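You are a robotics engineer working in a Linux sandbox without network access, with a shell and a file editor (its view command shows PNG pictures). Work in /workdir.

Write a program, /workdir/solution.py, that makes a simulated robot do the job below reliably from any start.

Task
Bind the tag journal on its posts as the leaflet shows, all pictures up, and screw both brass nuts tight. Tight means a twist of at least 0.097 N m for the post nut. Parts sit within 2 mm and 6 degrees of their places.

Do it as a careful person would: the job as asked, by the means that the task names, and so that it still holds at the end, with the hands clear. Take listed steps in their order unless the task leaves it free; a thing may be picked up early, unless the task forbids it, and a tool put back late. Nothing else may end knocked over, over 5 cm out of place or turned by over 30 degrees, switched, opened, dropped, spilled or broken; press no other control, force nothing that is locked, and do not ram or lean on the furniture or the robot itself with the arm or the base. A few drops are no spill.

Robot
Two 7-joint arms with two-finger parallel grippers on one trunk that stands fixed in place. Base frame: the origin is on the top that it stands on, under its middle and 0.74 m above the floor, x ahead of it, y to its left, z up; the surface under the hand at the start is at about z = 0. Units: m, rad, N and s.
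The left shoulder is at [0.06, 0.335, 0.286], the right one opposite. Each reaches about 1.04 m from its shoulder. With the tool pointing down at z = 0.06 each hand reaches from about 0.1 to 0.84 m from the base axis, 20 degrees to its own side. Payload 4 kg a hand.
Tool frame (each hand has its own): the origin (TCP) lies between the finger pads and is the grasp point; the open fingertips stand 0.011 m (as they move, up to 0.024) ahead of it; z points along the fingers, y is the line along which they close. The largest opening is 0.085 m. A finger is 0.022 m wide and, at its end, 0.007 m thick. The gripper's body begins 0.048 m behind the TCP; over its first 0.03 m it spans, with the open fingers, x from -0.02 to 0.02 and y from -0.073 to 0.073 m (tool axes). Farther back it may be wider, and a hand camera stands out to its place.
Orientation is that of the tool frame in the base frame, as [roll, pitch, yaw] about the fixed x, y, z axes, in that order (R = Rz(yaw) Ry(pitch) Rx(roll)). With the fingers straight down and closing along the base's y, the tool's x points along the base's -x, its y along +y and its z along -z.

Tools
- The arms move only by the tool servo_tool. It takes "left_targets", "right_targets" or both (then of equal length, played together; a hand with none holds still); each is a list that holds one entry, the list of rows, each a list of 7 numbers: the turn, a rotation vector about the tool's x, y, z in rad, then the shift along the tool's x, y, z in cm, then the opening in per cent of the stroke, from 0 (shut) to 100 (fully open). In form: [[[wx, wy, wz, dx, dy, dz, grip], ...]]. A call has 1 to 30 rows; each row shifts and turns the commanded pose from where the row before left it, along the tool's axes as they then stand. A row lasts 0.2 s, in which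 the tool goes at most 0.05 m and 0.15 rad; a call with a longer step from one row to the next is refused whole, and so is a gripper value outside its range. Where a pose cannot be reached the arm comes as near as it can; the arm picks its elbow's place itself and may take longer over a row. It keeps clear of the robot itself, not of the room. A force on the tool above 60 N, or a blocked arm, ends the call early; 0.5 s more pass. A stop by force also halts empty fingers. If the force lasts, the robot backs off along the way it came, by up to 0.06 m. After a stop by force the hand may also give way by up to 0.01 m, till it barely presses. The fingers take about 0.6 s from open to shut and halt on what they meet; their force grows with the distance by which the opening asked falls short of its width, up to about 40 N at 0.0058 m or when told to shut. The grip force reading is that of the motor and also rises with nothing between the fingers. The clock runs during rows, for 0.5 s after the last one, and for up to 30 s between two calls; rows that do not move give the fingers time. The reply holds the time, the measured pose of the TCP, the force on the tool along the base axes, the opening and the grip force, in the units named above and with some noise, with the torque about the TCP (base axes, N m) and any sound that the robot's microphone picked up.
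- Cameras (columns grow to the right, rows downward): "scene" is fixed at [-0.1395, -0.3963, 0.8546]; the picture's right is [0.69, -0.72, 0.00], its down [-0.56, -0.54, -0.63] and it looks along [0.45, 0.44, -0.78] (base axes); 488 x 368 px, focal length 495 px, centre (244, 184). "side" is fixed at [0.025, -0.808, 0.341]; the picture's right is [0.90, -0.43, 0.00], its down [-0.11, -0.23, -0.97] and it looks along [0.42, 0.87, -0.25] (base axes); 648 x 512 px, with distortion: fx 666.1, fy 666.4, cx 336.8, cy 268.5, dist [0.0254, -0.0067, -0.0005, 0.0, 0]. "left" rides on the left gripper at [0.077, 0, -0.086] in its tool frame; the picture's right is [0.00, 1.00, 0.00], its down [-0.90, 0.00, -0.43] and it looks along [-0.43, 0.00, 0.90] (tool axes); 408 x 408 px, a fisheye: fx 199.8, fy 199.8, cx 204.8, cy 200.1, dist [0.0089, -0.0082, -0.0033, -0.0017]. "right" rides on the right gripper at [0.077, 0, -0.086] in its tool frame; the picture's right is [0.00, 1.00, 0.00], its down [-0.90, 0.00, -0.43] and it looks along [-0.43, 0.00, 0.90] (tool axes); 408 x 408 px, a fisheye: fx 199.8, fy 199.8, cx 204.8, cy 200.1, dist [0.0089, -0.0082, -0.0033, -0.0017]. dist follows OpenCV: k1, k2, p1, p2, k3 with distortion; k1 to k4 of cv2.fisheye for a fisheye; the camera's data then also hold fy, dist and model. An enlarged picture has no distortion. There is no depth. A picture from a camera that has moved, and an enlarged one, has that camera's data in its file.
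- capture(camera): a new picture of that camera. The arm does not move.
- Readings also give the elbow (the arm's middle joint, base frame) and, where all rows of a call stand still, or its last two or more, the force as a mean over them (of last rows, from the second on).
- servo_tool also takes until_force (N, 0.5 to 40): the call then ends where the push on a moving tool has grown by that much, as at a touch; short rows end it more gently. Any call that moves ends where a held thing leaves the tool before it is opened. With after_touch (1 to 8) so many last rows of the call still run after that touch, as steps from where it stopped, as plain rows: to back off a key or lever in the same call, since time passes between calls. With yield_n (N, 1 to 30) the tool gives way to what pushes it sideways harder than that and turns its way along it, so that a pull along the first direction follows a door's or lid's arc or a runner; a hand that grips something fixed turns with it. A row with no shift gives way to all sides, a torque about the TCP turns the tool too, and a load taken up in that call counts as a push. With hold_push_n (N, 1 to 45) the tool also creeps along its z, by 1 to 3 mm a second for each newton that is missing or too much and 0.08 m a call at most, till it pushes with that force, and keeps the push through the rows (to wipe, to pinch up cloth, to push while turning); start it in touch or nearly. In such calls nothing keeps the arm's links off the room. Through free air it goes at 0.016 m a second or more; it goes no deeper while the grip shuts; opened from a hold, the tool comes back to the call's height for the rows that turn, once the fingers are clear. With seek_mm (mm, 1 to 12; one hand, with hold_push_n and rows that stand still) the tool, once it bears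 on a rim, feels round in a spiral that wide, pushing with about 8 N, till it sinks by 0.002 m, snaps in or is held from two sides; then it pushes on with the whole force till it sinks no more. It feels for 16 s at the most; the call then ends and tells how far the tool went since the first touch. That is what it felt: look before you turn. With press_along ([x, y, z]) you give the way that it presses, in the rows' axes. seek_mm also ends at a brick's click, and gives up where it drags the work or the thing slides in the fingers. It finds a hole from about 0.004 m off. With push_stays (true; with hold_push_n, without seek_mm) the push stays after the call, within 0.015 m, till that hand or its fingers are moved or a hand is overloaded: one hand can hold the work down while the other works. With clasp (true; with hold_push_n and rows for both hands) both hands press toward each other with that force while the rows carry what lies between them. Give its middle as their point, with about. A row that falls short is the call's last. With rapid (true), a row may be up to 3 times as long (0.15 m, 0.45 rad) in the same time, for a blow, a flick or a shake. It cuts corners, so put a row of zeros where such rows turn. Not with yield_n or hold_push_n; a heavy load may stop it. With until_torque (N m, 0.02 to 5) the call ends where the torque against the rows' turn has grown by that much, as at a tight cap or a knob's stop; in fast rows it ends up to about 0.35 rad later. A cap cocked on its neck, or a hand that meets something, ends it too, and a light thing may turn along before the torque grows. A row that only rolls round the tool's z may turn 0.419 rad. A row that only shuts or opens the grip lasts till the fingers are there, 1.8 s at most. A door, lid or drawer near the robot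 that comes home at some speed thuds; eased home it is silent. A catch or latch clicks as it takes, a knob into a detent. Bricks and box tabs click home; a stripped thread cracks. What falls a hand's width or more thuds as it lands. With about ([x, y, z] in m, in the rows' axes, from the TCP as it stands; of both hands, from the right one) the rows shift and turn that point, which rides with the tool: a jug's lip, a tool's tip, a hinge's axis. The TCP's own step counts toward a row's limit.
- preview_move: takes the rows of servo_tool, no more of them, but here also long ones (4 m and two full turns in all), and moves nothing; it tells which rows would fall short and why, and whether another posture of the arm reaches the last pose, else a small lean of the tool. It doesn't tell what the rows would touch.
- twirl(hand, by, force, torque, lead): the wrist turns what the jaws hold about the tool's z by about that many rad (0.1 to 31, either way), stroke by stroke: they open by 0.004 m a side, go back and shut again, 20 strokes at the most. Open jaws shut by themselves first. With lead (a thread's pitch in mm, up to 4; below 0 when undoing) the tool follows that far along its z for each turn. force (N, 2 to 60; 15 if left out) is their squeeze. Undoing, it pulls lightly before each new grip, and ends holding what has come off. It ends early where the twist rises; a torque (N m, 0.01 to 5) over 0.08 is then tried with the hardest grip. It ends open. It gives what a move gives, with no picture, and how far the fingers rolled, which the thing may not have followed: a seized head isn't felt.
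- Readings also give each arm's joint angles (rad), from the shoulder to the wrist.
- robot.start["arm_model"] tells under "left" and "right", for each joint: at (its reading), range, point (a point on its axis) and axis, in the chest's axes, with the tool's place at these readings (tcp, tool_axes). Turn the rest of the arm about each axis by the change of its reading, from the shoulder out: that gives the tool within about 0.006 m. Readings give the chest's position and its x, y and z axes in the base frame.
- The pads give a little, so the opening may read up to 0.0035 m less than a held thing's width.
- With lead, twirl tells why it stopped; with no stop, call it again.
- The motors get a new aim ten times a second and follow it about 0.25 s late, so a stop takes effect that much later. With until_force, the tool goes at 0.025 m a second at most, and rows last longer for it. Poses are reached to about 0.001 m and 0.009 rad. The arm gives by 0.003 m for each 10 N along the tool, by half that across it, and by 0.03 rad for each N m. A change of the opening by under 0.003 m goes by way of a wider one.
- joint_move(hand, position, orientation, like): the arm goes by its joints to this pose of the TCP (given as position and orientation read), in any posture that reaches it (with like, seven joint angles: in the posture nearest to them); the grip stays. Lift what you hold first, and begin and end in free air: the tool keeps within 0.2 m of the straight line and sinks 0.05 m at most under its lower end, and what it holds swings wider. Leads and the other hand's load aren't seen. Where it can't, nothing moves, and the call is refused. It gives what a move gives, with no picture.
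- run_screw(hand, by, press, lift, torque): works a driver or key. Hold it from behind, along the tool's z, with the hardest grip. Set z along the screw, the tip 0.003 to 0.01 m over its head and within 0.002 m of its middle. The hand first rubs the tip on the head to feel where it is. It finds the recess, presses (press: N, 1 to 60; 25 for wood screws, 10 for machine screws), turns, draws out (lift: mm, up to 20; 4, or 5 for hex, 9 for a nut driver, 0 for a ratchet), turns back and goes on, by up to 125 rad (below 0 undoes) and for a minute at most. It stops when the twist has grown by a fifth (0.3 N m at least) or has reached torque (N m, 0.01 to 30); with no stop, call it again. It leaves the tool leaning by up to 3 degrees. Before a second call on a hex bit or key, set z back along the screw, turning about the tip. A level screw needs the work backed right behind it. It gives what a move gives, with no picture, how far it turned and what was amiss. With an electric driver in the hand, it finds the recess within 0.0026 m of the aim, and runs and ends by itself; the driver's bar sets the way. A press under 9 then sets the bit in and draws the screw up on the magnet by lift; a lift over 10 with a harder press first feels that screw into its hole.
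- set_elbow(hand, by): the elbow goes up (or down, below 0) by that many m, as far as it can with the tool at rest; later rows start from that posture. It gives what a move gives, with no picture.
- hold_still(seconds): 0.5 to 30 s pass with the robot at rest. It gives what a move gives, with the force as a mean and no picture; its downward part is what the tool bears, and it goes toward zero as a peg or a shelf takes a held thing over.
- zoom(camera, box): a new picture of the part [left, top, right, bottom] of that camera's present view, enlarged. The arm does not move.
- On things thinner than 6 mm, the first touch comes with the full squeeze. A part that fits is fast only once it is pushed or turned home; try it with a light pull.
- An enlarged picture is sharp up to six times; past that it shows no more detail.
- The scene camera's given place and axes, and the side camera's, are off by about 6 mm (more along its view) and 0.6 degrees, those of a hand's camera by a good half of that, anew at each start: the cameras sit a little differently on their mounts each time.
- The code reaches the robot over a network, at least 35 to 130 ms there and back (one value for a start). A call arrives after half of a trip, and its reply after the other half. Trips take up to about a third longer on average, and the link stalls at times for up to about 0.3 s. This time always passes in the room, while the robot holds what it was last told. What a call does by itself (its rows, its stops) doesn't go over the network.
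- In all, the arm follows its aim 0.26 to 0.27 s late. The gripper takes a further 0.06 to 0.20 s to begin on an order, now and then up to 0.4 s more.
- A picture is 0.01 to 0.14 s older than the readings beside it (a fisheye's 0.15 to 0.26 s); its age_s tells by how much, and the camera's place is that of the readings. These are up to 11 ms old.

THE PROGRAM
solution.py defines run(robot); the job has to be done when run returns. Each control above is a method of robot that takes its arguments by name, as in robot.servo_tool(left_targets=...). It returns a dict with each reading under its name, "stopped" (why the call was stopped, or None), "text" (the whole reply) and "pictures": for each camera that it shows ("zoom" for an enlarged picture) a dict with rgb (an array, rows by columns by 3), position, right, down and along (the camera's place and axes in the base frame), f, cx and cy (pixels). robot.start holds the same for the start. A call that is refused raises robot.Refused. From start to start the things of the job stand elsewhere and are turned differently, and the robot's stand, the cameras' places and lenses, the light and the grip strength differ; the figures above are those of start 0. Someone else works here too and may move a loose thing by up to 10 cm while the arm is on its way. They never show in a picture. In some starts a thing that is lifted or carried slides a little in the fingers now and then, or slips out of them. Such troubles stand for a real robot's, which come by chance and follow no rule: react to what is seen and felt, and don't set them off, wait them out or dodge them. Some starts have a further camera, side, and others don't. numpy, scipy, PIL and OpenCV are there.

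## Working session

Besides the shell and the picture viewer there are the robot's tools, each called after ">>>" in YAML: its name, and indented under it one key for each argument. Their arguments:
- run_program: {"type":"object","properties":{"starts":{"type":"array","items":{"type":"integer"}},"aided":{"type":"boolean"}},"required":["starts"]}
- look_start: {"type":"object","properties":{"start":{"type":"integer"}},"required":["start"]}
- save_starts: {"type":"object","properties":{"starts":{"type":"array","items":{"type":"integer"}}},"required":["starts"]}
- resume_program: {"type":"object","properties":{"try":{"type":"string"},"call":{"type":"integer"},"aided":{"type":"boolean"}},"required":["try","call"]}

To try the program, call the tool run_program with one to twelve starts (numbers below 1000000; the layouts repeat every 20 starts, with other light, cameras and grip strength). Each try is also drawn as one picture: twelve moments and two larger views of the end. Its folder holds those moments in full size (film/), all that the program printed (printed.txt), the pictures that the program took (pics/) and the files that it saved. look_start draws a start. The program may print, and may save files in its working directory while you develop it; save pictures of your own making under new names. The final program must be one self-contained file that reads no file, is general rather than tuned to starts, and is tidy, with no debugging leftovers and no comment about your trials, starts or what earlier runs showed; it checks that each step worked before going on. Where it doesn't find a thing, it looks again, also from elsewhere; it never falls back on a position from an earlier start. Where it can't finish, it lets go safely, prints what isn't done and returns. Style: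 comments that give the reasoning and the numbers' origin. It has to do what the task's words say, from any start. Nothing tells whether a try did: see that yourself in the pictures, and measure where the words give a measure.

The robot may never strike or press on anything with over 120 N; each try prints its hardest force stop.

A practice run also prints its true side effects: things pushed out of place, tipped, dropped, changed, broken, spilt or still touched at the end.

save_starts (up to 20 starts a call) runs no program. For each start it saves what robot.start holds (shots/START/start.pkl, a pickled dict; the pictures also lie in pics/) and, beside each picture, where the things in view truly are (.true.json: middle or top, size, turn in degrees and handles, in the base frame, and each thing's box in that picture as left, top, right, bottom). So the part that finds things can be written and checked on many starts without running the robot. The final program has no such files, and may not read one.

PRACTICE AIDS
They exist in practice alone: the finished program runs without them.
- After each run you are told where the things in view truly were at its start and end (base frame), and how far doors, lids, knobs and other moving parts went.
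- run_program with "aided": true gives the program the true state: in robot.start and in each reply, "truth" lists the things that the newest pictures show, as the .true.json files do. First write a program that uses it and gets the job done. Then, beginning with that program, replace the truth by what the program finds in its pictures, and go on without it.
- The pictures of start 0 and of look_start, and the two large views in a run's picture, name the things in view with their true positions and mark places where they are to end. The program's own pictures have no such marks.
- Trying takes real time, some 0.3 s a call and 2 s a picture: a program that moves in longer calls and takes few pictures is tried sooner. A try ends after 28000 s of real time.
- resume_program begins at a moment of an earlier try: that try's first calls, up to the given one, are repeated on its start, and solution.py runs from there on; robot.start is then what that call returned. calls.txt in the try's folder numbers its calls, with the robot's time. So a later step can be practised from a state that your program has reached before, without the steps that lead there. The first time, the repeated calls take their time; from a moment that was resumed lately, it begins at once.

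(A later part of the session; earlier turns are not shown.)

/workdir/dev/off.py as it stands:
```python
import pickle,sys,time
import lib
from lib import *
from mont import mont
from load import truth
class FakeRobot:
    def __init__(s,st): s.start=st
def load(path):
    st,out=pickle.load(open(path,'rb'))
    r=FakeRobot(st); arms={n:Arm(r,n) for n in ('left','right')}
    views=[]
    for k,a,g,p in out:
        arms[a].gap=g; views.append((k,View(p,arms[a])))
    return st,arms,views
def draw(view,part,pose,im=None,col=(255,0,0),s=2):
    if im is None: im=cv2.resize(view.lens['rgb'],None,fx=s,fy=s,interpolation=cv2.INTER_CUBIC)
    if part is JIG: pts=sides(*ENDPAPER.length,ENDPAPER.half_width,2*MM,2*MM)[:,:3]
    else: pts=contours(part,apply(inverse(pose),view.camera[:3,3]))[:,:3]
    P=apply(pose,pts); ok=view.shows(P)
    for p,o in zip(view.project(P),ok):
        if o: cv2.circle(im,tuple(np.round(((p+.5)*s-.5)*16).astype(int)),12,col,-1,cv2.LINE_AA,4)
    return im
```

```bash
cd /workdir/dev; cat src/f_bench.py src/g_stack.py
```

```text
# ----------------------------------------------------------------------------- the bench

# Places along y to look down from; each shows 0.24 m of the table between the fingers.
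LOOKOUTS = {"left": (0.52, 0.32), "right": (0.12, -0.07, -0.26, -0.45)}
# Heading, lean, and where the cover lies ahead of and beside the tool's axis. Turning the
# hand shows where the camera sits; shifting it shows how the camera is turned.
CALIBRATION_LOOKS = [(1.57, 0, 0.06, -0.06), (1.57, 0, 0.06, 0.06), (1.57, -0.25, 0.035, 0),
                     (0.8, 0.2, 0.035, 0), (0, 0, 0.01, 0), (0, 0, 0.1, 0), (-0.5, -0.2, 0.035, 0)]


class Bench:
    """The two arms and what they have seen of the table."""

    def __init__(self, robot):
        self.arms = [Arm(robot, "right"), Arm(robot, "left")]
        self.views = [arm.first_view for arm in self.arms]
        self.emptied = []            # places where the views show something that has gone
        self.rests = []              # (part, pose) of places that parts were taken from
        self.jig = self.leaflet = None
        self.stack = [ENDPAPER]      # what lies in the jig, from the bottom up

    def use(self, arm):
        for other in self.arms:
            if other is not arm:
                other.park()
        return arm

    def let_go(self):
        """After a trouble: put back whatever a hand still holds, and lift the hands."""
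        for arm in self.arms:
            if arm.picked_at is not None and arm.gap > 2 * MM:
                arm.set_down(arm.picked_at)
                arm.release()
            arm.picked_at = None
            if arm.aim[2, 3] < TRAVEL_HEIGHT - 0.01:
                arm.move(raised(arm.aim))

    def top(self, arm, count=None):
        """The pose of the stack's top face, or of the face of its lowest so many parts."""
        return shifted(arm.jig, UP * sum(part.thickness for part in self.stack[:count]))

    def see_on_stack(self, arm, part, pose):
        """Where a part lies that is expected at this pose on the stack, or None."""
        marker = part if part.is_strip else replace(part, hidden=0.012)    # posts fill its holes
        return locate([arm.look_at(marker, pose, 0.015)], marker, pose, ON_THE_STACK, STACK_MOVED)

    def shift_posts(self, was, now):
        change = levelled(now) @ inverse(was)
        change[2, 3] = 0
        for arm in self.arms:
            arm.jig = change @ arm.jig
        self.jig = self.arms[0].jig

    def follow_posts(self, arm):
        """The book has play in the jig and the jig can slide: go by the topmost part, and return
        its pose if it is seen. The nuts hide the leather strip, so there the cover serves."""
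        count = len(self.stack) - (self.stack[-1] is LEATHER)
        was = self.top(arm, count)
        now = self.see_on_stack(arm, self.stack[count - 1], was)
        if now is not None:
            self.shift_posts(was, now)
        return now

    def check_jig(self, arm):
        """Make sure, with a thing in the hand over it, that nobody has moved the jig."""
        plate = shifted(arm.jig, -UP * 3 * MM)
        pose, score = match_colour([arm.look_at(JIG, plate, 0.012)], pattern_of(JIG, 4 * MM), plate,
                                   np.array(STACK_MOVED))
        # The plate's wall puts this match up to 5 mm off, and the book may lie 1 cm off its place.
        if score < 0.25 or distance(pose, plate) > 0.02:
            raise Trouble("the jig is not where it was")

    def find_stack(self):
        """After a trouble and a new survey: go over the stack and place the posts anew."""
        for seen in self.sightings(pattern_of(JIG, 4 * MM),
                                   yaw_of(self.jig) + np.arange(-1.4, 1.41, 0.07))[:1]:
            if np.linalg.norm((seen - self.jig)[:2, 3]) > 0.015:
                self.shift_posts(self.jig, seen)
        self.go_over_stack(self.arms[0])
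        return self.arms[0]

    def go_over_stack(self, arm):
        """Go over the posts, the camera on the book's far side; returns that side (1 or -1)."""
        side = np.copysign(1, arm.jig[0, 1])
        self.use(arm).open_for(STROKE)
        arm.travel(arm.within_reach(raised(arm.jig @ frame(axes=hand_axes(side * np.pi / 2)))))
        return side

    def get_ready(self, again):
        if not again:
            for arm in self.arms:    # up and back from the leaflet, which is 0.265 m high
                arm.move(frame([0.36, arm.aim[1, 3], 0.36], arm.aim[:3, :3]), 0.04)
            for arm in sorted(self.arms, key=lambda arm: -arm.side * arm.aim[1, 3]):
                arm.park()
        if not all(self.find_posts(arm) for arm in self.arms):
            raise Trouble("the jig and its posts were not found")
        self.jig = self.arms[0].jig
        for arm in self.arms:        # the leaflet's foot is at least 0.07 m beyond this
            arm.lane = (0.2, apply(self.jig, JIG.middle)[0] + 0.12)
        self.survey()

    def find_posts(self, arm):
        """Look at the back cover from several sides, to place it and calibrate the camera."""
        seen = self.sightings(pattern_of(JIG, 4 * MM), np.arange(0, np.pi, np.pi / 36))
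        if not seen:
            return False
        guess = shifted(seen[0], UP * (BACK_COVER_TOP - PART_TOP))
        views = []
        for heading, lean, ahead, aside in CALIBRATION_LOOKS:
            axes = hand_axes(-arm.side * heading, lean)
            place = apply(guess, JIG.middle) - axes @ [ahead, aside, 0.1]
            pose = arm.within_reach(frame(place, axes))
            if arm.reaches(pose):
                self.use(arm).travel(pose)
                views.append(arm.zoom(apply(guess, ENDPAPER.corners(0.018))))
        arm.mount = np.zeros(6)
        if len(views) < 3 or calibrate(arm, views, guess) < 0.7:
            return False
        # The endpaper looks the same from both ends; the posts stand at one of them.
        ends = [arm.jig, arm.jig @ frame(2 * JIG.middle, turn("z", np.pi))]
        shafts = np.array([[0, y * POST_SPACING, z * POST_HEIGHT] for y in (-0.5, 0.5)
                           for z in (0.1, 0.3, 0.5, 0.7, 0.9)])
        brass = [np.mean([sample(view.share("brass"), view.project(apply(end, shafts)))
                          for view in views]) for end in ends]
        arm.jig = ends[int(np.argmax(brass))]
        return max(brass) > 2 * min(brass) + 0.1

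    def survey(self, attempt=0):
        """New pictures of the whole table from above; each attempt looks from elsewhere."""
        self.views, self.emptied = [], []
        # A nut that pales in the lamp's gleam shows its colour from 5 cm farther on.
        aside, back = (0.0, 0.05, -0.05)[attempt % 3], 0.045 * np.sqrt(attempt)
        for arm in sorted(self.arms, key=lambda arm: arm.parked):
            arm.open_for(STROKE)     # wide open, the fingers hide least
            for y in np.array(LOOKOUTS[arm.name]) + aside:
                self.use(arm).travel(frame([arm.lane[1] - back, y, 0.25], hand_axes(0.0)))
                for span in ((0.06, 0.34), (0.32, 0.60)):
                    self.views.append(arm.zoom([[x, y + side, 0.01] for x in span
                                                for side in (-0.15, 0, 0.15)]))
        if self.jig is not None and self.leaflet is None:
            self.find_leaflet()

    def find_leaflet(self):
        views = self.views + [arm.first_view for arm in self.arms]
        seen = [(score, pose, view) for view in views
                for score, pose in spot(view, LEAFLET, np.arange(-0.16, 0.17, 0.04), 0.0)
                if pose[0, 3] > view.arm.lane[1] + 0.03]
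        if seen:
            _, pose, view = max(seen, key=lambda sighting: sighting[0])
            self.leaflet, _ = match_colour([view], LEAFLET, pose,
                                           np.array([6 * MM, 6 * MM] + [1e-4] * 3 + [0.04]), 3 * MM)

    def sightings(self, pattern, yaws, height=PART_TOP):
        """The poses at which the views from above show this pattern, best first."""
        seen = [sighting for view in self.views for sighting in spot(view, pattern, yaws, height)]
        kept, taken = [], [place for place in self.emptied if abs(place[2] - height) < 5 * MM]
        for _, pose in sorted(seen, key=lambda sighting: -sighting[0]):
            middle = apply(pose, pattern.points.mean(axis=0))
            if all(np.linalg.norm(middle - place) > 0.02 for place in taken):
                kept.append(pose)
                taken.append(middle)
        return kept

    def whereabouts(self, pattern, yaws):
        """Poses at which to look for a loose thing: on the table and its boards, then on the
        jig and on the stack, where it may have fallen. Each place is given once."""
        def beyond(part, place):
            corners = part.corners(0)[[1, -2]] + [-UP, UP]
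            return box_distance(apply(inverse(self.jig), place), *corners)

        for base, height in ((None, PART_TOP), (JIG, BACK_COVER_TOP + 5 * MM),
                             (FRONT_COVER, self.top(self.arms[0])[2, 3] + 0.01)):
            left = 6
            for pose in self.sightings(pattern, yaws, height):
                place = apply(pose, pattern.points.mean(axis=0))
                there = beyond(base, place) < 0.015 if base else beyond(JIG, place) > 0
                if left and there and self.room(place[None])[0] > 0:
                    self.emptied.append(place)
                    left -= 1
                    yield pose

    def free_places(self):
        """Places round which the views from above show 6 cm of bare table, mat or board."""
        places = grid((0.17, 0.6), (-0.53, 0.53), 0.0, 0.002)
        free = np.zeros(places.shape[:2], bool)
        for view in self.views:
            fine = cv2.GaussianBlur(view.colours(), (0, 0), 1.5)
            edges = abs(fine - cv2.GaussianBlur(fine, (0, 0), 4)).max(axis=2)
            # The mat's grain gives up to 0.04, the rim of any thing over 0.1.
            bare = (sample(edges, view.project(places)) < 0.05) & view.shows(places)
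            free |= cv2.erode(bare.astype(np.uint8), np.ones((31, 31)), borderValue=0) > 0
        return places[::15, ::15][free[::15, ::15]]

    def beside(self, arm, pose):
        """A pose some 5 cm from this one, for a second look."""
        options = [shifted(pose, 0.05 * sign * pose[:3, axis] * [1, 1, 0])
                   for axis, sign in ((1, 1), (1, -1), (0, -1), (0, 1))]
        return next((option for option in options
                     if arm.reaches(option) and self.clearance(option, STROKE) > 0.015), pose)

    def room(self, points):
        """How far points are from the leaflet, the trunk, the arms' columns and the walls."""
        x, y, z = points.T
        jig_x, jig_y, _ = apply(self.jig, JIG.middle)
        column = 0.047 + 0.2 * np.maximum(z - 0.2, 0)    # it widens into shoulder and upper arm
        distances = [np.hypot(x - SHOULDER[0], abs(y) - SHOULDER[1]) - column,
                     np.hypot(x, y) - 0.045, jig_x + 0.44 - x, jig_y + 0.69 - y,
                     box_distance(points, [-0.1, -0.025, 0], [0.07, 0.025, 0.1])]
        # Until it is found, the leaflet counts as standing all along the back.
        leaflet = frame([jig_x + 0.18, 0, 0]) if self.leaflet is None else self.leaflet
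        deep, along, high = apply(inverse(leaflet), points).T
        face = high * np.cos(LEAFLET_SLOPE) - deep * np.sin(LEAFLET_SLOPE)
        beside = abs(along) - LEAFLET_SIZE[1] / 2 if self.leaflet is not None else face
        distances.append(np.max([face, -deep, beside, high - LEAFLET_SIZE[2]], axis=0))
        return np.min(distances, axis=0)

    def clearance(self, pose, gap):
        """The least room that any piece of the hand has at this pose."""
        fingers = [[x, side * (gap / 2 + 0.003), finger_length(gap) - back, 0.006]
                   for x in (-0.006, 0.006) for side in (1, -1) for back in (0.006, 0.03)]
        balls = np.vstack([HAND_BALLS, fingers])
        centres = apply(pose, balls[:, :3])
        in_jig = apply(inverse(self.jig), centres)
        low, high = JIG.corners(0)[[1, -2]]
        room = np.minimum(self.room(centres), box_distance(in_jig, low, high))
        body = slice(len(HAND_BALLS))    # the fingers are meant to come close to board and stack
        to_stack = box_distance(in_jig[body], [-0.011, -0.03, 0], [0.105, 0.03, 0.05])
        room[body] = np.min([room[body], centres[body, 2] - BOARD_TOP, to_stack], axis=0)
        return float((room - balls[:, 3]).min())


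# ------------------------------------------------------------------------------ stacking

TIP_BELOW = 2.5 * MM     # the fingertips reach this far under a part, so the pads cover its edge
PartWay = namedtuple("PartWay", "cost arm pose grip goal")    # pose: the tool's, as it grips


def grip_width(part):
    """Strips lie with their ends on rails, so they are gripped across, like the pages."""
    return part.length[1] - part.length[0] if part.is_strip else 2 * part.half_width


def grips(part, farthest):
    """Ways to hold a part, at most this far from its holes: (cost, the tool's pose in the
    part's frame). Next to the holes is best: there a push from the posts cannot lever it round."""
    if part.is_strip:
        places, headings = [(0, 0), (0, 0.012), (0, -0.012)], (np.pi / 2, -np.pi / 2)
    else:
        places, headings = [(x, 0) for x in (0.005, 0.025, 0.055, 0.09) if x < farthest], (0, np.pi)
    for place, heading, lean in product(places, headings, np.arange(-4, 5) / 10):
        axes = hand_axes(heading, lean)
        tip = np.r_[place, FINGER_HALF_WIDTH * abs(np.sin(lean)) - part.thickness - TIP_BELOW]
        # With the camera over a page's free end, the fingers hide least of the page.
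        yield (abs(lean) + 0.05 * (heading == np.pi) + 50 * np.hypot(*place),
               frame(tip - axes[:, 2] * finger_length(grip_width(part)), axes))


def seats(bench, arm, part):
    """Where the part belongs; a strip may go on either way round."""
    seat = shifted(bench.top(arm), UP * part.thickness)
    return [seat, seat @ frame(axes=turn("z", np.pi))] if part.is_strip else [seat]


def ways(bench, part, pose, arms, stop=None):
    """The ways of taking a part from a pose to the posts, or else to a stop; best first."""
    found = []
    for cost, grip in grips(part, 0.03 if stop is None else np.inf):
        room = bench.clearance(pose @ grip, grip_width(part) + SLACK)
        for arm in arms if room > -5 * MM else []:
            for goal in seats(bench, arm, part) if stop is None else [stop]:
                ends = [pose @ grip, goal @ grip]
                if all(arm.reaches(end) and arm.reaches(raised(end)) for end in ends):
                    rolls = sum(abs(arm.posture(end)[2]) for end in ends)
                    span = max(np.linalg.norm(end[:3, 3] - arm.shoulder) for end in ends)
                    total = cost + 0.02 * rolls + 0.3 * span + 40 * max(0.01 - room, 0)
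                    found.append(PartWay(total, arm, ends[0], grip, goal))
    return sorted(found, key=lambda way: way.cost)


def plans(bench, part, pose, arms):
    """All ways of taking a part from this pose. Where no one grip serves both there and at
    the posts, the goal is an empty rest from which one does."""
    yield from ways(bench, part, pose, arms)
    for other, rest in bench.rests:
        if other.length == part.length and ways(bench, part, rest, bench.arms):
            yield from ways(bench, part, pose, arms, rest)


def find_part(bench, part):
    """Go over to each place where the part was seen, until close looks confirm it. It takes
    two of them, from different sides, to tell how high a thin thing lies."""
    yaws = np.arange(0, np.pi if part.is_strip else 2 * np.pi, np.pi / 24)
    for guess in bench.whereabouts(pattern_of(part, 3 * MM), yaws):
        way = next(plans(bench, part, guess, bench.arms), None)
        if way is None:
            continue
        arm = bench.use(way.arm)
        arm.open_for(grip_width(part))
        arm.travel(bench.beside(arm, raised(way.pose)))
        first = arm.look_at(part, guess, 0.03)
        pose = locate([first], part, guess, LYING_FLAT, LYING_ANYHOW)
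        if pose is None:
            continue
        arm.move(raised(levelled(pose) @ way.grip), 0.025)
        pose = locate([first, arm.look_at(part, pose, 0.008)], part, pose, AS_EXPECTED, SLID)
        if pose is not None:
            return arm, pose
    raise Trouble(f"the {part.name} was not found within reach")


def lower_onto_posts(bench, arm, part, grip, seat):
    """See how the part lies in the fingers, line its holes up with the posts and slide it down."""
    over = shifted(seat, UP * (arm.jig[2, 3] + POST_HEIGHT + 0.014 - seat[2, 3]))
    arm.travel(over @ grip)
    bench.check_jig(arm)
    for _ in range(2):
        held = arm.pose @ inverse(grip)
        held = locate([arm.look_at(part, held, 0.012)], part, held, AS_EXPECTED, SLID)
        if held is None or not arm.holds(grip_width(part)):
            raise Trouble(f"the {part.name} is not seen in the fingers")
        grip = inverse(held) @ arm.pose
        arm.move(over @ grip)
        # The fingertips may meet the stack first; from there the part slides down by itself.
        tips = [[x, 0, finger_length(arm.gap)] for x in (-FINGER_HALF_WIDTH, FINGER_HALF_WIDTH)]
        under = max(-apply(grip, tips)[:, 2].min() - part.thickness, 0)
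        # A hole can catch on a post's tip, or on the shoulder where its thread ends. Swaying
        # pushes the post to one side of the hole, and on the way back passes through the middle.
        # Both holes do so together only if the part is turned right to within 0.027 rad.
        left = []                # how much of the way was left at each stop
        while len(left) < 9 or left[-1] < left[-9] - 3 * MM:
            if left:
                count = len(left) - 1
                sway = min(1.8 + count / 4, 3) * MM * turn("z", yaw_of(seat) + 1.2 * count)[:, 0]
                arm.wiggle(sway, min(0.012 * count, 0.045))
            arm.feel(shifted(arm.aim, UP * ((seat @ grip - arm.aim)[2, 3] - MM)), 3)
            if not arm.holds(grip_width(part)):
                raise Trouble(f"the {part.name} left the fingers")
            left.append((arm.pose - seat @ grip)[2, 3])
            if left[-1] < under + 2.5 * MM:
                return
        # Pulled straight up, a part that rubs on the posts would lift the book out of the jig.
        for _ in np.arange(0.01, (over @ grip - arm.aim)[2, 3], 2.5 * MM):
            arm.wiggle(2 * MM * seat[:3, 0], 0.03, 2.5 * MM)
        arm.move(over @ grip)
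    raise Trouble(f"the {part.name} did not go on the posts")


def lies_on_stack(bench, arm, part):
    """See whether the part lies in its place, and if so count it to the stack. Lying flat
    with a post outside its hole, it would be at least 9 mm or 0.25 rad off."""
    seat = seats(bench, arm, part)[0]
    pose = bench.see_on_stack(arm, part, seat)
    if pose is None or not is_near(pose, seat, 7 * MM, 0.15):
        return False
    bench.stack.append(part)
    bench.shift_posts(seat, pose)
    return True


def stack_part(bench, part, again):
    if again:
        arm = bench.find_stack()
        if lies_on_stack(bench, arm, part):
            return
        bench.follow_posts(arm)
    for _ in range(2):
        arm, pose = find_part(bench, part)
        # On a flat surface the fingertips stop TIP_BELOW short, and heights are seen to 2 mm.
        way = arm.pick_up(plans(bench, part, pose, [arm]), grip_width(part), TIP_BELOW + 3 * MM)
        if not again:
            bench.rests.append((part, pose))
        if distance(way.goal, bench.top(arm)) < 0.01:
            lower_onto_posts(bench, arm, part, way.grip, way.goal)
            arm.release()
            if lies_on_stack(bench, arm, part):
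                return
            break
        arm.set_down(way.goal @ way.grip)
        arm.release()
        bench.survey()
    raise Trouble(f"the {part.name} does not lie on the stack")
```

```bash
cd /workdir/dev; cat src/d_shape.py; cat q8.py; cat dbg.py
```

```text
# ----------------------------------------------------------------- shapes and their poses

POST_SPACING, POST_HEIGHT = 0.037, 0.040
HOLE_RADIUS = 0.003


@dataclass(frozen=True)
class Part:
    """A flat part, as measured in close-ups. Its origin is on its top face, midway between
    the holes; x runs from there to the free end, y from hole to hole."""
    name: str
    colour: str
    length: tuple           # from and to, along x
    half_width: float
    thickness: float
    picture: tuple = None   # a light patch in the colour: x from and to, half its width
    line: tuple = None      # a printed frame: x from and to, half its width, 1 if it is dark
    hidden: float = -1.0    # up to this x its edges do not show

    @property
    def is_strip(self):
        return self.length[1] < 0.01

    @property
    def middle(self):
        return np.array([sum(self.length) / 2, 0.0, 0.0])

    def corners(self, margin):
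        return np.array([[x, y, z] for x in (self.length[0] - margin, self.length[1] + margin)
                         for y in (-self.half_width - margin, self.half_width + margin)
                         for z in (0, -self.thickness)])


def page(colour):
    return Part(colour + " page block", colour, (-0.007, 0.0992), 0.027, 0.004,
                (0.065, 0.089, 0.014), (0.0101, 0.0951, 0.0235, 1))


SPACER = Part("spacer strip", "black", (-0.007, 0.007), 0.027, 0.003)
LEATHER = Part("leather strip", "leather", (-0.007, 0.007), 0.027, 0.003)
FRONT_COVER = Part("front cover", "green", (-0.011, 0.103), 0.029, 0.003,
                   (0.036, 0.074, 0.012), (0.0131, 0.0969, 0.024, -1))
# The jig shows as a walnut plate round the back cover; both share the parts' origin.
JIG = Part("binding jig", "walnut", (-0.038, 0.130), 0.057, 0.029, (-0.014, 0.106, 0.032))
ENDPAPER = Part("endpaper", "paper table board", (-0.007, 0.099), 0.025, 0.0)
BACK_COVER_TOP, BOARD_TOP, PART_TOP = 0.029, 0.008, 0.019    # parts lie on low rests
# Steps 2 to 11 of the leaflet; step 1, the back cover, lies ready in the jig.
STEPS = [page("pink"), SPACER, page("yellow"), SPACER, page("blue"), SPACER, page("orange"),
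         SPACER, FRONT_COVER, LEATHER]
# How far a part may be from where it is expected: three shifts and three turns.
LYING_FLAT = [8 * MM, 8 * MM, 6 * MM, 0.01, 0.01, 0.1]
LYING_ANYHOW = [0.015, 0.015, 0.015, 0.2, 0.15, 0.15]
AS_EXPECTED = [2 * MM] * 3 + [0.03] * 3
SLID = [6 * MM] * 3 + [0.15] * 3
ON_THE_STACK = [3 * MM, 3 * MM, 0.3 * MM, 0.001, 0.01, 0.04]
STACK_MOVED = [0.012, 0.012, 0.3 * MM, 0.001, 0.01, 0.1]


def sides(x_from, x_to, half_width, inset, spacing):
    """Points along a rectangle short of its corners, each followed by its outward normal."""
    xs = np.linspace(x_from + inset, x_to - inset, int((x_to - x_from) / spacing))
    ys = np.linspace(inset - half_width, half_width - inset, int(2 * half_width / spacing))
    return np.array([[x, s * half_width, 0, 0, s, 0] for s in (-1, 1) for x in xs]
                    + [[x, y, 0, s, 0, 0] for x, s in ((x_from, -1), (x_to, 1)) for y in ys])


def circle(radius, count):
    angles = np.arange(count) * 2 * np.pi / count
    out = np.column_stack([np.cos(angles), np.sin(angles), np.zeros(count)])
    return np.hstack([radius * out, out])


@dataclass
class Pattern:
    """Points of a thing that have a colour, and points close by that do not."""
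    colour: str
    inside: np.ndarray
    outside: np.ndarray

    def __post_init__(self):
        self.points = np.vstack([self.inside, self.outside])
        self.weights = np.r_[np.full(len(self.inside), 1 / len(self.inside)),
                             np.full(len(self.outside), -1 / len(self.outside))]


def pattern_of(part, margin):
    """Points this far to either side of the part's outline, and in its picture."""
    outline = sides(*part.length, part.half_width, margin, (2.5 if part.is_strip else 4) * MM)
    outside = outline[:, :3] + margin * outline[:, 3:]
    if part.picture:
        x_from, x_to, half = part.picture
        patch = grid((x_from + margin, x_to - margin / 2), (margin - half, half - margin / 2),
                     0.0, (x_to - x_from) / 6)
        outside = np.vstack([outside, patch.reshape(-1, 3)])
    return Pattern(part.colour, outline[:, :3] - margin * outline[:, 3:], outside)


def cleats(side):
    """The brass cleats that hold the back cover on one side and at the posts' end, at half
    their height of 3 mm, and the walnut round them where the book does not hide it."""
    rims = []
    for x, y, half_x, half_y in np.array([[6.5, 32.2, 10, 2.5], [86, 32.2, 10, 2.5],
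                                          [-14.2, 0, 2.5, 20]]) * MM:
        rim = sides(x - half_x, x + half_x, half_y, MM, 1.5 * MM) + [0, y, -1.5 * MM, 0, 0, 0]
        rims.append(rim[rim[:, 4] >= 0 if half_x > half_y else rim[:, 3] <= 0])
    points, outward = (np.vstack(rims).reshape(-1, 2, 3) * [1, side, 1]).transpose(1, 0, 2)
    return Pattern("walnut", points + 1.3 * MM * outward, points - 1.3 * MM * outward)


def on_leaflet(places):
    """Places (y from its middle and height, in mm) on the leaflet's sloping face."""
    return np.array([[z / np.tan(LEAFLET_SLOPE), y, z] for y, z in places]) * MM


# The leaflet is known by the four green books in its bottom row, each with a light oval.
LEAFLET_SLOPE, LEAFLET_SIZE = np.radians(55), np.array([0.193, 0.42, 0.265])
LEAFLET = Pattern(
    "green sage",
    on_leaflet([(y, z) for y in (-186, -116) for z in (24, 39, 54)]
               + [(-62, 62), (1, 47), (57, 42), (97, 38), (138, 42), (177, 38)]),
    on_leaflet([(-151, 39), (-31, 54), (78, 41), (158, 41), (-92, 40)]
               + [(y, z) for y in (-155, 57, 97, 145) for z in (12, 68)]))


def spot(view, pattern, yaws, height):
    """Where in a picture from above a thing may lie level at about this height: (score, pose)
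    for each place."""
    cell = 0.002
    middle = pattern.points.mean(axis=0)
    places = view.camera[:3, 3] * [1, 1, 0] + grid((-0.42, 0.3), (-0.36, 0.36),
                                                   height + middle[2], cell)
    share = sample(view.share(pattern.colour), view.project(places)) * view.shows(places, 4 * MM)
    size = int(np.linalg.norm(pattern.points - middle, axis=1).max() / cell) + 1
    best, best_yaw = np.zeros_like(share), np.zeros_like(share)
    for yaw in yaws if share.max() > 0.5 else []:
        kernel = np.zeros((2 * size + 1, 2 * size + 1), np.float32)
        cells = np.round((pattern.points - middle) @ turn("z", yaw).T / cell).astype(int) + size
        np.add.at(kernel, (cells[:, 1], cells[:, 0]), pattern.weights)
        score = cv2.filter2D(share, -1, kernel, borderType=cv2.BORDER_CONSTANT)
        best_yaw[score > best] = yaw
        best = np.maximum(best, score)
    found = []
    while best.max() > 0.25 and len(found) < 12:
        row, column = np.unravel_index(best.argmax(), best.shape)
        pose = frame(places[row, column], turn("z", best_yaw[row, column])) @ frame(-middle)
        found.append((float(best.max()), pose))
        cv2.circle(best, (int(column), int(row)), size, 0, -1)
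    return found


def match_colour(views, pattern, guess, spread, blur=MM):
    """The pose near a guess at which a pattern best parts its colour from the rest, and its
    score. Poses are drawn at random, each round about the best of the round before."""
    shares = [cv2.GaussianBlur(view.share(pattern.colour), (0, 0),
                               max(blur / view.pixel_size(guess[:3, 3]), 0.5)) for view in views]
    random = np.random.default_rng(0)
    mean, scatter = np.zeros(6), np.diag(np.square(spread))
    for _ in range(8):
        tried = random.multivariate_normal(mean, scatter, 1200)
        turns = Rotation.from_rotvec(tried[:, 3:]).as_matrix()
        placed = apply(guess, pattern.points @ turns.transpose(0, 2, 1) + tried[:, None, :3])
        scores = np.zeros(len(tried))
        for view, share in zip(views, shares):
            seen = view.shows(apply(nudged(guess, mean), pattern.points))
            if seen.mean() < 0.3:
                return guess, 0.0
            scores += (sample(share, view.project(placed[:, seen])) @ pattern.weights[seen]
                       / seen.mean() / len(views))
        best = tried[np.argsort(0.01 * ((tried / spread) ** 2).sum(axis=1) - scores)[:50]]
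        mean, scatter = best.mean(axis=0), 1.5 * np.cov(best.T)
    return nudged(guess, mean), float(scores.max())


def contours(part, eye):
    """The part's edges as seen from eye (in its frame): rows of a point, the normal that
    leaves the part's colour, and a kind (0 a step, 1 a dark line, -1 a light line)."""
    outline = sides(*part.length, part.half_width, 2.5 * MM, (1.2 if part.is_strip else 3) * MM)
    if part.thickness == 0:
        return np.column_stack([outline, np.zeros(len(outline))])
    holes = np.vstack([circle(HOLE_RADIUS, 24) * [1, 1, 1, -1, -1, -1] + [0, y, 0, 0, 0, 0]
                       for y in (-POST_SPACING / 2, POST_SPACING / 2)])
    outline_wall, hole_wall = (((eye - rim[:, :3]) * rim[:, 3:]).sum(axis=1) > 0
                               for rim in (outline, holes))
    if part.is_strip:
        # A strip's walls are as dark as its top, so where one shows its foot is the edge;
        # in a hole only that much of the foot counts as the near rim leaves in sight.
        outline[outline_wall, 2] = holes[hole_wall, 2] = -part.thickness
        sight = (eye - holes[:, :3]) / eye[2] * part.thickness * np.where(hole_wall, 1, -1)[:, None]
        through = np.linalg.norm((sight - HOLE_RADIUS * holes[:, 3:])[:, :2], axis=1) < HOLE_RADIUS
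        steps = np.vstack([outline, holes[through]])
        return np.column_stack([steps, np.zeros(len(steps))])
    steps = np.vstack([outline[~outline_wall], holes])
    steps = steps[steps[:, 0] > part.hidden]
    line = sides(*part.line[:3], 5 * MM, 3 * MM)
    return np.vstack([np.column_stack([steps, np.zeros(len(steps))]),
                      np.column_stack([line, np.full(len(line), part.line[3])])])


def find_edges(view, pose, model, reach):
    """Search across each contour point in sight, this far, for the edge in the picture.
    Gives the points in sight, the pixels found, the normals there, and which were found."""
    model = model[view.shows(apply(pose, model[:, :3]))]
    points, kinds = model[:, :3], model[:, 6:]
    if len(points) < 12:
        raise Trouble("too little of the thing is in sight")
    at = view.project(apply(pose, points))
    along = view.project(apply(pose, points + 1e-4 * np.cross(UP, model[:, 3:6]))) - at
    along /= np.linalg.norm(along, axis=1, keepdims=True)
    across = along[:, ::-1] * [1, -1]
    outward = view.project(apply(pose, points + 1e-4 * model[:, 3:6])) - at
    across *= np.sign((across * outward).sum(axis=1, keepdims=True))
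    pixel = view.pixel_size(apply(pose, points.mean(axis=0)))
    span = max(reach / pixel, 1.5)
    steps = np.arange(-span - 5, span + 5, 0.25)
    lines = at[:, None] + steps[:, None] * across[:, None]
    profiles = sum(sample(view.rgb, lines + k * along[:, None]) for k in (-1, 0, 1)) / 3
    # A step is where the colour changes fastest as it leaves the part's own.
    own = sample(view.rgb, view.project(apply(pose, points - 1.5 * MM * model[:, 3:6])))
    away = np.linalg.norm(gaussian_filter1d(profiles, 4, axis=1) - np.median(own, axis=0), axis=2)
    slope = np.linalg.norm(gaussian_filter1d(profiles, 4, axis=1, order=1), axis=2) * 4
    ridge = gaussian_filter1d(profiles.mean(axis=2), 6, order=2, truncate=6) * 32
    response = np.where(kinds == 0, slope, ridge * kinds)
    peaks = (response >= np.roll(response, 1, axis=1)) & (response > np.roll(response, -1, axis=1))
    peaks &= (kinds != 0) | (np.gradient(away, axis=1) > 0)
    merit = response * peaks * (abs(steps) <= span) * np.exp(-(steps / span) ** 2)
    # The rim of a top face is the first step on the way out, though the things behind it may
    # have stronger ones: a step counts less if the colour had already changed by 15 levels.
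    changed = np.roll(np.maximum.accumulate(away, axis=1), 10, axis=1) / 15
    rim = (kinds == 0) & (points[:, 2:] == 0)
    best = np.clip((merit / (1 + rim * changed ** 2)).argmax(axis=1), 1, len(steps) - 2)
    before, top, after = (response[np.arange(len(at)), best + k] for k in (-1, 0, 1))
    offset = steps[best] + np.clip((before - after) / (before - 2 * top + after - 1e-9), -1, 1) / 8
    return points, at + offset[:, None] * across, across, merit.max(axis=1) > 0.8


def edge_errors(view, pose, edges):
    points, pixels, across, found = edges
    return ((view.project(apply(pose, points)) - pixels) * across).sum(axis=1)[found]


def fit_edges(views, part, guess, prior, spread, first_reach):
    """Refine a pose on the part's edges; also gives the share of them that lie as they
    should, in the view that agrees least."""
    pose = guess
    pixels = [view.pixel_size(guess[:3, 3]) for view in views]
    tolerance = 0.25 * MM * len(views)    # the arm's readings at two places differ by as much
    for reach in np.geomspace(first_reach, tolerance + 0.25 * MM, 4):
        models = [contours(part, apply(inverse(pose), view.camera[:3, 3])) for view in views]
        edges = [find_edges(view, pose, model, reach) for view, model in zip(views, models)]
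        scale = max(reach / max(pixels) / 4, 0.5)

        def errors(change):
            trial = nudged(pose, change)
            off = np.concatenate([edge_errors(view, trial, found)
                                  for view, found in zip(views, edges)])
            drift = np.r_[apply(inverse(prior), trial[:3, 3]), turn_between(prior, trial)]
            # Edges far off are likely false and count little (Cauchy's loss).
            softened = np.sign(off) * scale * np.sqrt(np.log1p((off / scale) ** 2))
            return np.r_[softened, drift / spread]

        pose = nudged(pose, least_squares(errors, np.zeros(6), x_scale=MM, max_nfev=25).x)
    return pose, min((abs(edge_errors(view, pose, found)) < max(tolerance / pixel, 0.7)).sum()
                     / len(found[0]) for view, found, pixel in zip(views, edges, pixels))


def best_fit(views, part, rough, prior, spread):
    """The best of several fits. A wide search may catch on other things' edges, a narrow one
    miss the right ones, and a printed frame be taken for the outline 4 mm beyond it."""
    pose, agreement = max((fit_edges(views, part, rough, prior, spread, reach)
                           for reach in (2.5 * MM, 0.8 * MM)), key=lambda fit: fit[1])
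    for start in [pose @ frame([x, 0, 0]) for x in (-4 * MM, 4 * MM) if part.line]:
        other = fit_edges(views, part, start, prior, spread, 2.5 * MM)
        if other[1] > agreement + 0.05:
            pose, agreement = other
    return pose, agreement


def locate(views, part, guess, *spreads):
    """The part's pose near a guess, or None. A spread tells how far off each of its six
    freedoms may be; they are tried in turn until most of the part's edges are in place."""
    best, least = None, 0.4      # shadows and other shapes stay under these two limits
    for spread in map(np.array, spreads):
        if part.is_strip:
            spread[4] = 0.005    # whatever it lies on or between keeps it level across
        rough, score = match_colour(views, pattern_of(part, 2 * MM), guess, spread)
        if score > 0.42:
            pose, agreement = best_fit(views, part, rough, guess, spread)
            if agreement > least:
                best, least = pose, agreement + 0.1
            if agreement > 0.7:
                break
    return best


def calibrate(arm, views, guess):
    """Fit the camera's mount and the level back cover's pose together, on the sharp border
    of the endpaper as seen from several sides. Returns the share of edges that agree."""
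    model = contours(ENDPAPER, UP)
    # The mount is stated to be off by some 3 mm and 0.006 rad, an arm's heights by under 1 mm.
    expected = np.array([3 * MM] * 3 + [0.006] * 3 + [1, 1, 0.5 * MM, 1, 0.5])

    def cover(values):
        return nudged(guess, np.r_[values[6:9], 0, 0, values[9]])

    def errors(values, edges):
        arm.mount = values[:6]
        # Blur lets the light paper look a little larger: values[10], in pixels.
        return np.concatenate([edge_errors(view, cover(values), found) + values[10]
                               for view, found in zip(views, edges)] + [values / expected / 2])

    values, edges = np.r_[arm.mount, np.zeros(5)], []
    for view in views:
        # The first search for edges needs each picture's own rough pose of the paper.
        rough, _ = match_colour([view], pattern_of(ENDPAPER, 2 * MM), guess,
                                np.array([8 * MM] * 3 + [0.01, 0.01, 0.07]))
        edges.append(find_edges(view, rough, model, 2.5 * MM))
    for reach, scale in ((1.5 * MM, 2.0), (0.8 * MM, 0.7), (0.6 * MM, 0.4), (0.6 * MM, 0.4)):
        values = least_squares(errors, values, args=(edges,), loss="cauchy", f_scale=scale,
                               x_scale=np.minimum(expected, 0.01)).x
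        arm.mount = values[:6]
        edges = [find_edges(view, cover(values), model, reach) for view in views]
    arm.jig = cover(values)
    return float((abs(errors(values, edges)) < 0.7).sum() / sum(len(e[0]) for e in edges))


from sv import *
H={'pink page block':4,'yellow page block':11,'blue page block':18,'orange page block':25,'front cover':31}
# x from, to, y from, to
def cleat_pattern(side):
    ins,out=[],[]
    for (x0,x1),(y0,y1) in (((-3.5,16.5),(29.7,34.7)),((76,96),(29.7,34.7)),((-16.7,-11.7),(-20,20))):
        c=np.array([(x0+x1)/2,side*(y0+y1)/2,-1.5])*MM; hx,hy=(x1-x0)/2*MM,(y1-y0)/2*MM
        o=sides(-hx,hx,hy,1*MM,1.5*MM); o[:,:3]+=c
        o=o[((o[:,:3]-JIG.middle)*o[:,3:]).sum(1)>-0.02] if 0 else o[o[:,3:]@([0,-side,0] if hx>hy else [1,0,0])<.5]
        ins.append(o[:,:3]+1.3*MM*o[:,3:]); out.append(o[:,:3]-1.3*MM*o[:,3:])
    return Pattern('walnut',np.vstack(ins),np.vstack(out))
def cleats(e):
    g=shifted(e['guess'],-UP*H[e['part']]*MM); v=e['view']
    side=np.sign(apply(inverse(g),v.camera[:3,3])[1]); P=cleat_pattern(side)
    return (*match_colour([v],P,g,np.array([6*MM,3*MM,1e-4,1e-4,1e-4,0.06]),blur=float(os.environ.get('B',.7))*MM),P)
if __name__=='__main__':
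  D=[]; n=0
  for e in entries():
    if not e['under']: continue
    n+=1
    if n%2!=int(sys.argv[1]): continue
    p,q,_=cleats(e); r=inverse(levelled(p))@e['pose']; s=inverse(levelled(p))@e['strip']
    D.append((e['run'],e['k'],e['part'],q,np.r_[s[:2,3]*1e3,np.degrees(yaw_of(s)),np.degrees(yaw_of(r))],np.r_[p[:2,3]*1e3,np.degrees(yaw_of(p))]))
  pickle.dump(D,open(f'q8_{sys.argv[1]}.pkl','wb'))
import pickle, time as _time
class _Log:
    n = 0
    f = open('log.pkl', 'wb')
    def append(self, e): pickle.dump(e, self.f); self.f.flush(); self.n += 1
    def __len__(self): return self.n
LOG = _Log()
import builtins as _b
_dbg = open('debug.txt', 'w')
def print(*a):
    _b.print(*a, file=_dbg, flush=True)
    if not str(a[0]).startswith((' ', 'survey', 'calib', '--')): _b.print(str(' '.join(map(str, a)))[:160])
def r1(v, k=1e3): return np.round(np.asarray(v) * k, 1).tolist()
def pstr(p): return f"{r1(p[:3, 3])} rpy {r1(Rotation.from_matrix(p[:3, :3]).as_euler('xyz'), 57.3)}"
_follow = Arm.follow
def follow(self, path, **o):
    r = _follow(self, path, **o)
    if o or r or abs(self.force).max() > 2 or distance(self.pose, self.aim) > .002: print(f'    {self.name} {list(o.items())[:2]} stop={r and r.replace("stopped in row ", "").replace("the force on the tool changed by as much as was asked", "TOUCH").split("; the commanded")[0]} at {r1(self.pose[:3, 3])} aim-err {r1((self.pose - self.aim)[:3, 3])} goal {r1(path[-1][:3, 3])} F {self.force} gap {self.gap}')
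    return r
Arm.follow = follow
_set_gap = Arm.set_gap
def set_gap(self, g):
    _set_gap(self, g); print(f'    gap asked {g:.4f} got {self.gap} F {self.force} at {r1(self.pose[:3, 3])} aim-err {r1((self.pose - self.aim)[:3, 3])}')
Arm.set_gap = set_gap
def entry(kind, v, **k):
    LOG.append(dict(kind=kind, tool=v.tool, arm=v.arm.name, gap=v.gap, lens=v.lens, mount=v.arm.mount.copy(), white=v.arm.white, **k))
_best_fit = best_fit
def best_fit(views, part, rough, guess, spread):
    pose, q = _best_fit(views, part, rough, guess, spread)
    d = inverse(guess) @ pose
    print(f'  fit#{len(LOG)}+{len(views)} {views[0].arm.name} {part.name[:6]} q={q:.2f} {pstr(pose)} | d {pstr(d)}')
    for v in views: entry('locate', v, part=part.name, guess=guess, spread=spread, pose=pose, q=q)
    return pose, q
_locate = locate
def locate(views, part, guess, *spreads):
    n = len(LOG); pose = _locate(views, part, guess, *spreads)
    if n == len(LOG):
        print(f'  fit#{len(LOG)} {part.name} NO COLOUR at {pstr(guess)}')
        for v in views: entry('locate', v, part=part.name, guess=guess, spread=spreads[-1], pose=guess, q=0)
    return pose
_wiggle = Arm.wiggle
def wiggle(self, sway, *a):
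    _wiggle(self, sway, *a); print(f'    wiggle {r1(sway)} {np.round(a, 4)} -> {r1(self.pose[:3, 3])} F {self.force}')
Arm.wiggle = wiggle
_calibrate = calibrate
def calibrate(arm, views, guess):
    q = _calibrate(arm, views, guess); print('calibrate', arm.name, len(views), round(q, 2), r1(arm.mount), pstr(arm.jig))
    for v in views: entry('calib', v, guess=guess, pose=arm.jig)
    return q
_survey = Bench.survey
def survey(self, *a):
    _survey(self, *a); print('survey', a, 'leaflet', None if self.leaflet is None else pstr(self.leaflet))
    for v in self.views: LOG.append(dict(kind='tile', tool=v.tool, arm=v.arm.name, gap=v.gap, lens=v.lens, mount=v.arm.mount.copy(), white=v.arm.white))
Bench.survey = survey
_fit_nut = fit_nut
def fit_nut(views, guess, spread):
    pose, q = _fit_nut(views, guess, spread)
    if spread[0] < .004:
        print(f'  {"heldnut" if len(views) == 1 else "postnut"}#{len(LOG)} q={q:.2f} {r1(pose[:3, 3])} d {r1((pose - guess)[:3, 3])}')
        for v in views: entry('nut', v, pose=pose, guess=guess[:3, 3], q=q)
    QS.append(round(float(q), 2)); return pose, q
QS = []
_locate_nut = locate_nut
def locate_nut(views, guess):
    QS.clear(); f = _locate_nut(views, guess)
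    print(f'  nut#{len(LOG)} {views[0].arm.name} guess {r1(guess)} ->', f and (r1(f[0][:3, 3]), int(f[1]), r1(f[0][:3, 2], 1)), QS, f and [int(shows_bore(v, f[0])) for v in views])
    for v in views: entry('nut', v, pose=f[0] if f else frame(guess), guess=guess, q=0)
    return f
_twirl = Arm.twirl
def twirl(self, by, torque, pitch):
    t = _twirl(self, by, torque, pitch); print(f'    twirl {by} {torque} -> {t} {r1(self.pose[:3, 3])}', self.last['text'].split('1.0]]')[-1].replace('\n', '|')[-150:]); return t
Arm.twirl = twirl
_read = Arm.read
def read(self, reply):
    self.last = reply
    extra = [l for l in reply.get('text', '').split('\n') if 'sound' in l or 'heard' in l or 'microphone' in l]
    if extra: print('    SOUND', extra, reply.get('time'))
    return _read(self, reply)
Arm.read = read
_pick_up = Arm.pick_up
def pick_up(self, ways, width, spare):
    way = _pick_up(self, ways, width, spare); print(f"    picked t={self.last['time']} cost {way.cost:.2f} {pstr(way.pose)} grip force {self.last[self.name + '_finger_force']}")
    return way
Arm.pick_up = pick_up
_match_colour = match_colour
def match_colour(views, pattern, guess, spread, blur=MM):
    pose, score = _match_colour(views, pattern, guess, spread, blur)
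    if pattern.colour == 'walnut' and spread[0] < .01:
        print(f'  cleats#{len(LOG)} score {score:.2f} book at {pstr(inverse(pose) @ guess)} pocket {pstr(pose)}'); entry('cleats', views[0], pose=pose, guess=guess)
    elif pattern.colour == 'walnut':
        print(f'  jig#{len(LOG)} score {score:.2f} d {pstr(inverse(guess) @ pose)}')
        if score < .4 or distance(pose, guess) > .005: entry('jig', views[0], pose=pose, guess=guess)
    return pose, score
_stack_part = stack_part
def stack_part(bench, part, again):
    print('--', part.name, again, bench.arms[0].last['time']); _stack_part(bench, part, again)
_work_place = work_place
def work_place(bench, arm, leans):
    t = _time.process_time(); g = _work_place(bench, arm, leans); print('  work place', arm.name, leans, g, round(_time.process_time() - t, 1)); return g
_zoom = Arm.zoom
DIFF = {'left': [], 'right': []}
def zoom(self, points):
    v = _zoom(self, points); DIFF[self.name].append((v.given[:3, 3] - v.lens['position']) * 1e3); return v
Arm.zoom = zoom
_run = run
def run(robot):
    import resource
    pickle.dump(robot.start, LOG.f)
    try: _run(robot)
    finally: [print('  diff', k, np.mean(d, axis=0).round(2), np.std(d, axis=0).round(2), abs(d - np.mean(d, axis=0)).max(axis=0).round(2)) for k, d in DIFF.items() if d]; print('  peak MB', resource.getrusage(resource.RUSAGE_SELF).ru_maxrss // 1024, 'cpu', round(_time.process_time()))
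```

```bash
cd /workdir/dev; cat v.py | head -40; cat sv.py | head -30; ls ../runs | tail -5; grep -h "cleats#" ../runs/037_*/debug.txt | cut -c1-150
```

```text
import sys
from off import *
def log(run):
    f=open(f'/workdir/runs/{run}/log.pkl','rb'); st=pickle.load(f); L=[]
    if isinstance(st,tuple): st,L=st
    while f.peek(1): L.append(pickle.load(f))
    r=FakeRobot(st); arms={n:Arm(r,n) for n in ('left','right')}
    for e in L:
        a=Arm(r,e['arm']); a.gap=e['gap']; a.mount=e['mount']; a.white=e['white']
        a.pose=e['tool'] if 'tool' in e else frame(e['lens']['position'],np.column_stack([e['lens'][k] for k in ('right','down','along')]))@inverse(CAMERA)
        e['view']=View(e['lens'],a)
    return st,L
PARTS={p.name:p for p in STEPS+[ENDPAPER]}
def nut_overlay(v,pose):
    im=cv2.resize(v.lens['rgb'],None,fx=2,fy=2,interpolation=cv2.INTER_CUBIC)
    for p in v.project(apply(pose,NUT_RINGS[::4])): cv2.circle(im,tuple(np.round(((p+.5)*2-.5)*16).astype(int)),24,(0,255,255),-1,cv2.LINE_AA,4)
    return im
if __name__=='__main__':
    st,L=log(sys.argv[1]); ims=[]
    for k in map(int,sys.argv[2:]):
        e=L[k]; v=e['view']
        im=draw(v,PARTS[e['part']],e['pose'],s=2) if e['kind']=='locate' else nut_overlay(v,e['pose']) if e['kind']=='nut' else v.lens['rgb']
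        s=520/max(im.shape[:2]); ims.append(cv2.resize(im,None,fx=s,fy=s,interpolation=cv2.INTER_AREA))
    W=3 if len(ims)>4 else 2
    rows=[]
    for i in range(0,len(ims),W):
        row=np.zeros((max(m.shape[0] for m in ims[i:i+W]),520*W,3),np.uint8)
        for j,m in enumerate(ims[i:i+W]): row[:m.shape[0],520*j:520*j+m.shape[1]]=m
        rows.append(row)
    cv2.imwrite('v1.png',np.vstack(rows)[...,::-1])
import pickle,glob,os,sys
from off import *
PARTS={p.name:p for p in STEPS+[ENDPAPER]}
class A: pass
def entries(pat='*'):
    for fn in sorted(glob.glob(f'sv/{pat}.pkl')):
        f=open(fn,'rb')
        while f.peek(1):
            e=pickle.load(f); a=A(); a.gap=e['gap']; a.mount=e['mount']; a.white=e['white']; a.name=e['arm']
            a.pose=e['tool'] if 'tool' in e else frame(e['lens']['position'],np.column_stack([e['lens'][k] for k in ('right','down','along')]))@inverse(CAMERA)
            e['view']=View(e['lens'],a); yield e
036_start120
036_start88
037_start114
037_start119
037_start85
  cleats#48 score 0.70 book at [1.6, -1.5, -0.0] rpy [0.0, -0.0, 0.0] pocket [296.0, 240.0, 28.6] rpy [-0.0, 0.0, -90.5]
  cleats#51 score 0.68 book at [0.4, -6.2, -0.0] rpy [-0.0, 0.0, 2.9] pocket [295.6, 239.4, 28.6] rpy [0.0, -0.0, -90.4]
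  cleats#53 score 0.67 book at [-1.6, -4.5, -0.0] rpy [0.0, 0.0, 2.5] pocket [295.7, 239.4, 28.6] rpy [-0.0, -0.0, -90.6]
  cleats#55 score 0.68 book at [-0.5, -5.0, -0.0] rpy [-0.0, -0.0, 3.0] pocket [295.7, 239.5, 28.6] rpy [0.0, 0.0, -90.5]
  cleats#57 score 0.70 book at [1.8, -4.4, -0.0] rpy [-0.0, 0.0, 3.0] pocket [295.6, 239.1, 28.6] rpy [0.0, -0.0, -90.4]
  cleats#59 score 0.69 book at [0.3, -3.0, -0.0] rpy [0.0, 0.0, 2.1] pocket [295.7, 239.2, 28.6] rpy [-0.0, -0.0, -90.5]
  cleats#61 score 0.69 book at [0.1, -1.0, -0.0] rpy [-0.0, -0.0, 1.1] pocket [295.7, 239.2, 28.6] rpy [0.0, 0.0, -90.5]
  cleats#63 score 0.70 book at [1.4, -1.0, -0.0] rpy [-0.0, -0.0, 0.3] pocket [297.0, 228.6, 28.6] rpy [0.0, 0.0, -92.5]
  cleats#65 score 0.69 book at [1.6, -0.2, -0.0] rpy [0.0, -0.0, 0.1] pocket [297.2, 223.6, 28.6] rpy [-0.0, 0.0, -92.3]
  cleats#50 score 0.74 book at [-0.0, -1.3, -0.0] rpy [0.0, 0.0, -0.4] pocket [245.4, 241.8, 28.9] rpy [-0.0, -0.0, -90.0]
  cleats#52 score 0.75 book at [5.6, -0.2, -0.0] rpy [0.0, 0.0, -0.5] pocket [243.9, 241.9, 28.9] rpy [-0.0, -0.0, -90.1]
  cleats#54 score 0.74 book at [1.1, -1.4, -0.0] rpy [0.0, -0.0, 0.1] pocket [243.9, 242.1, 28.9] rpy [-0.0, 0.0, -90.1]
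  cleats#57 score 0.75 book at [2.7, -2.1, -0.0] rpy [-0.0, 0.0, -3.7] pocket [243.6, 241.8, 28.9] rpy [0.0, -0.0, -90.0]
  cleats#59 score 0.75 book at [3.5, -0.4, -0.0] rpy [0.0, 0.0, -0.6] pocket [243.4, 241.8, 28.9] rpy [-0.0, -0.0, -90.0]
  cleats#61 score 0.74 book at [0.6, -0.6, -0.0] rpy [-0.0, -0.0, -0.1] pocket [243.4, 241.8, 28.9] rpy [0.0, 0.0, -90.0]
  cleats#63 score 0.71 book at [8.6, -1.7, -0.0] rpy [-0.0, -0.0, 5.1] pocket [243.3, 241.8, 28.9] rpy [0.0, 0.0, -89.8]
  cleats#65 score 0.73 book at [4.5, -1.0, -0.0] rpy [-0.0, 0.0, 2.5] pocket [243.4, 241.7, 28.9] rpy [0.0, -0.0, -89.8]
  cleats#67 score 0.74 book at [3.7, -0.6, -0.0] rpy [0.0, -0.0, 0.3] pocket [243.4, 241.8, 28.9] rpy [-0.0, 0.0, -90.1]
  cleats#69 score 0.72 book at [-1.2, -4.8, -0.0] rpy [-0.0, 0.0, 2.6] pocket [242.6, 241.9, 28.9] rpy [0.0, -0.0, -90.0]
  cleats#71 score 0.47 book at [-3.4, -2.2, -0.0] rpy [0.0, 0.0, 0.7] pocket [242.8, 250.1, 28.9] rpy [-0.0, -0.0, -90.1]
  cleats#50 score 0.69 book at [0.5, 0.2, -0.0] rpy [-0.0, 0.0, 0.7] pocket [297.0, 141.8, 28.9] rpy [0.0, -0.0, -90.7]
  cleats#52 score 0.66 book at [-1.2, -5.4, -0.0] rpy [-0.0, 0.0, 3.2] pocket [298.0, 142.1, 28.9] rpy [0.0, -0.0, -90.7]
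  cleats#54 score 0.44 book at [-3.4, -2.1, -0.0] rpy [-0.0, 0.0, 1.0] pocket [298.3, 151.0, 28.9] rpy [0.0, -0.0, -90.8]
  cleats#56 score 0.48 book at [-4.1, -3.5, -0.0] rpy [0.0, 0.0, 1.6] pocket [298.3, 147.4, 28.9] rpy [-0.0, -0.0, -90.8]
  cleats#58 score 0.71 book at [1.5, -3.1, -0.0] rpy [0.0, -0.0, -1.7] pocket [297.8, 142.0, 28.9] rpy [-0.0, 0.0, -90.8]
  cleats#60 score 0.69 book at [0.0, -0.4, -0.0] rpy [-0.0, -0.0, 0.1] pocket [298.1, 142.0, 28.9] rpy [0.0, 0.0, -90.8]
  cleats#62 score 0.71 book at [6.1, -0.0, -0.0] rpy [-0.0, 0.0, -0.3] pocket [298.5, 141.9, 28.9] rpy [0.0, -0.0, -90.7]
  cleats#64 score 0.70 book at [0.1, -1.6, -0.0] rpy [-0.0, 0.0, -0.0] pocket [298.6, 142.1, 28.9] rpy [0.0, -0.0, -90.7]
```

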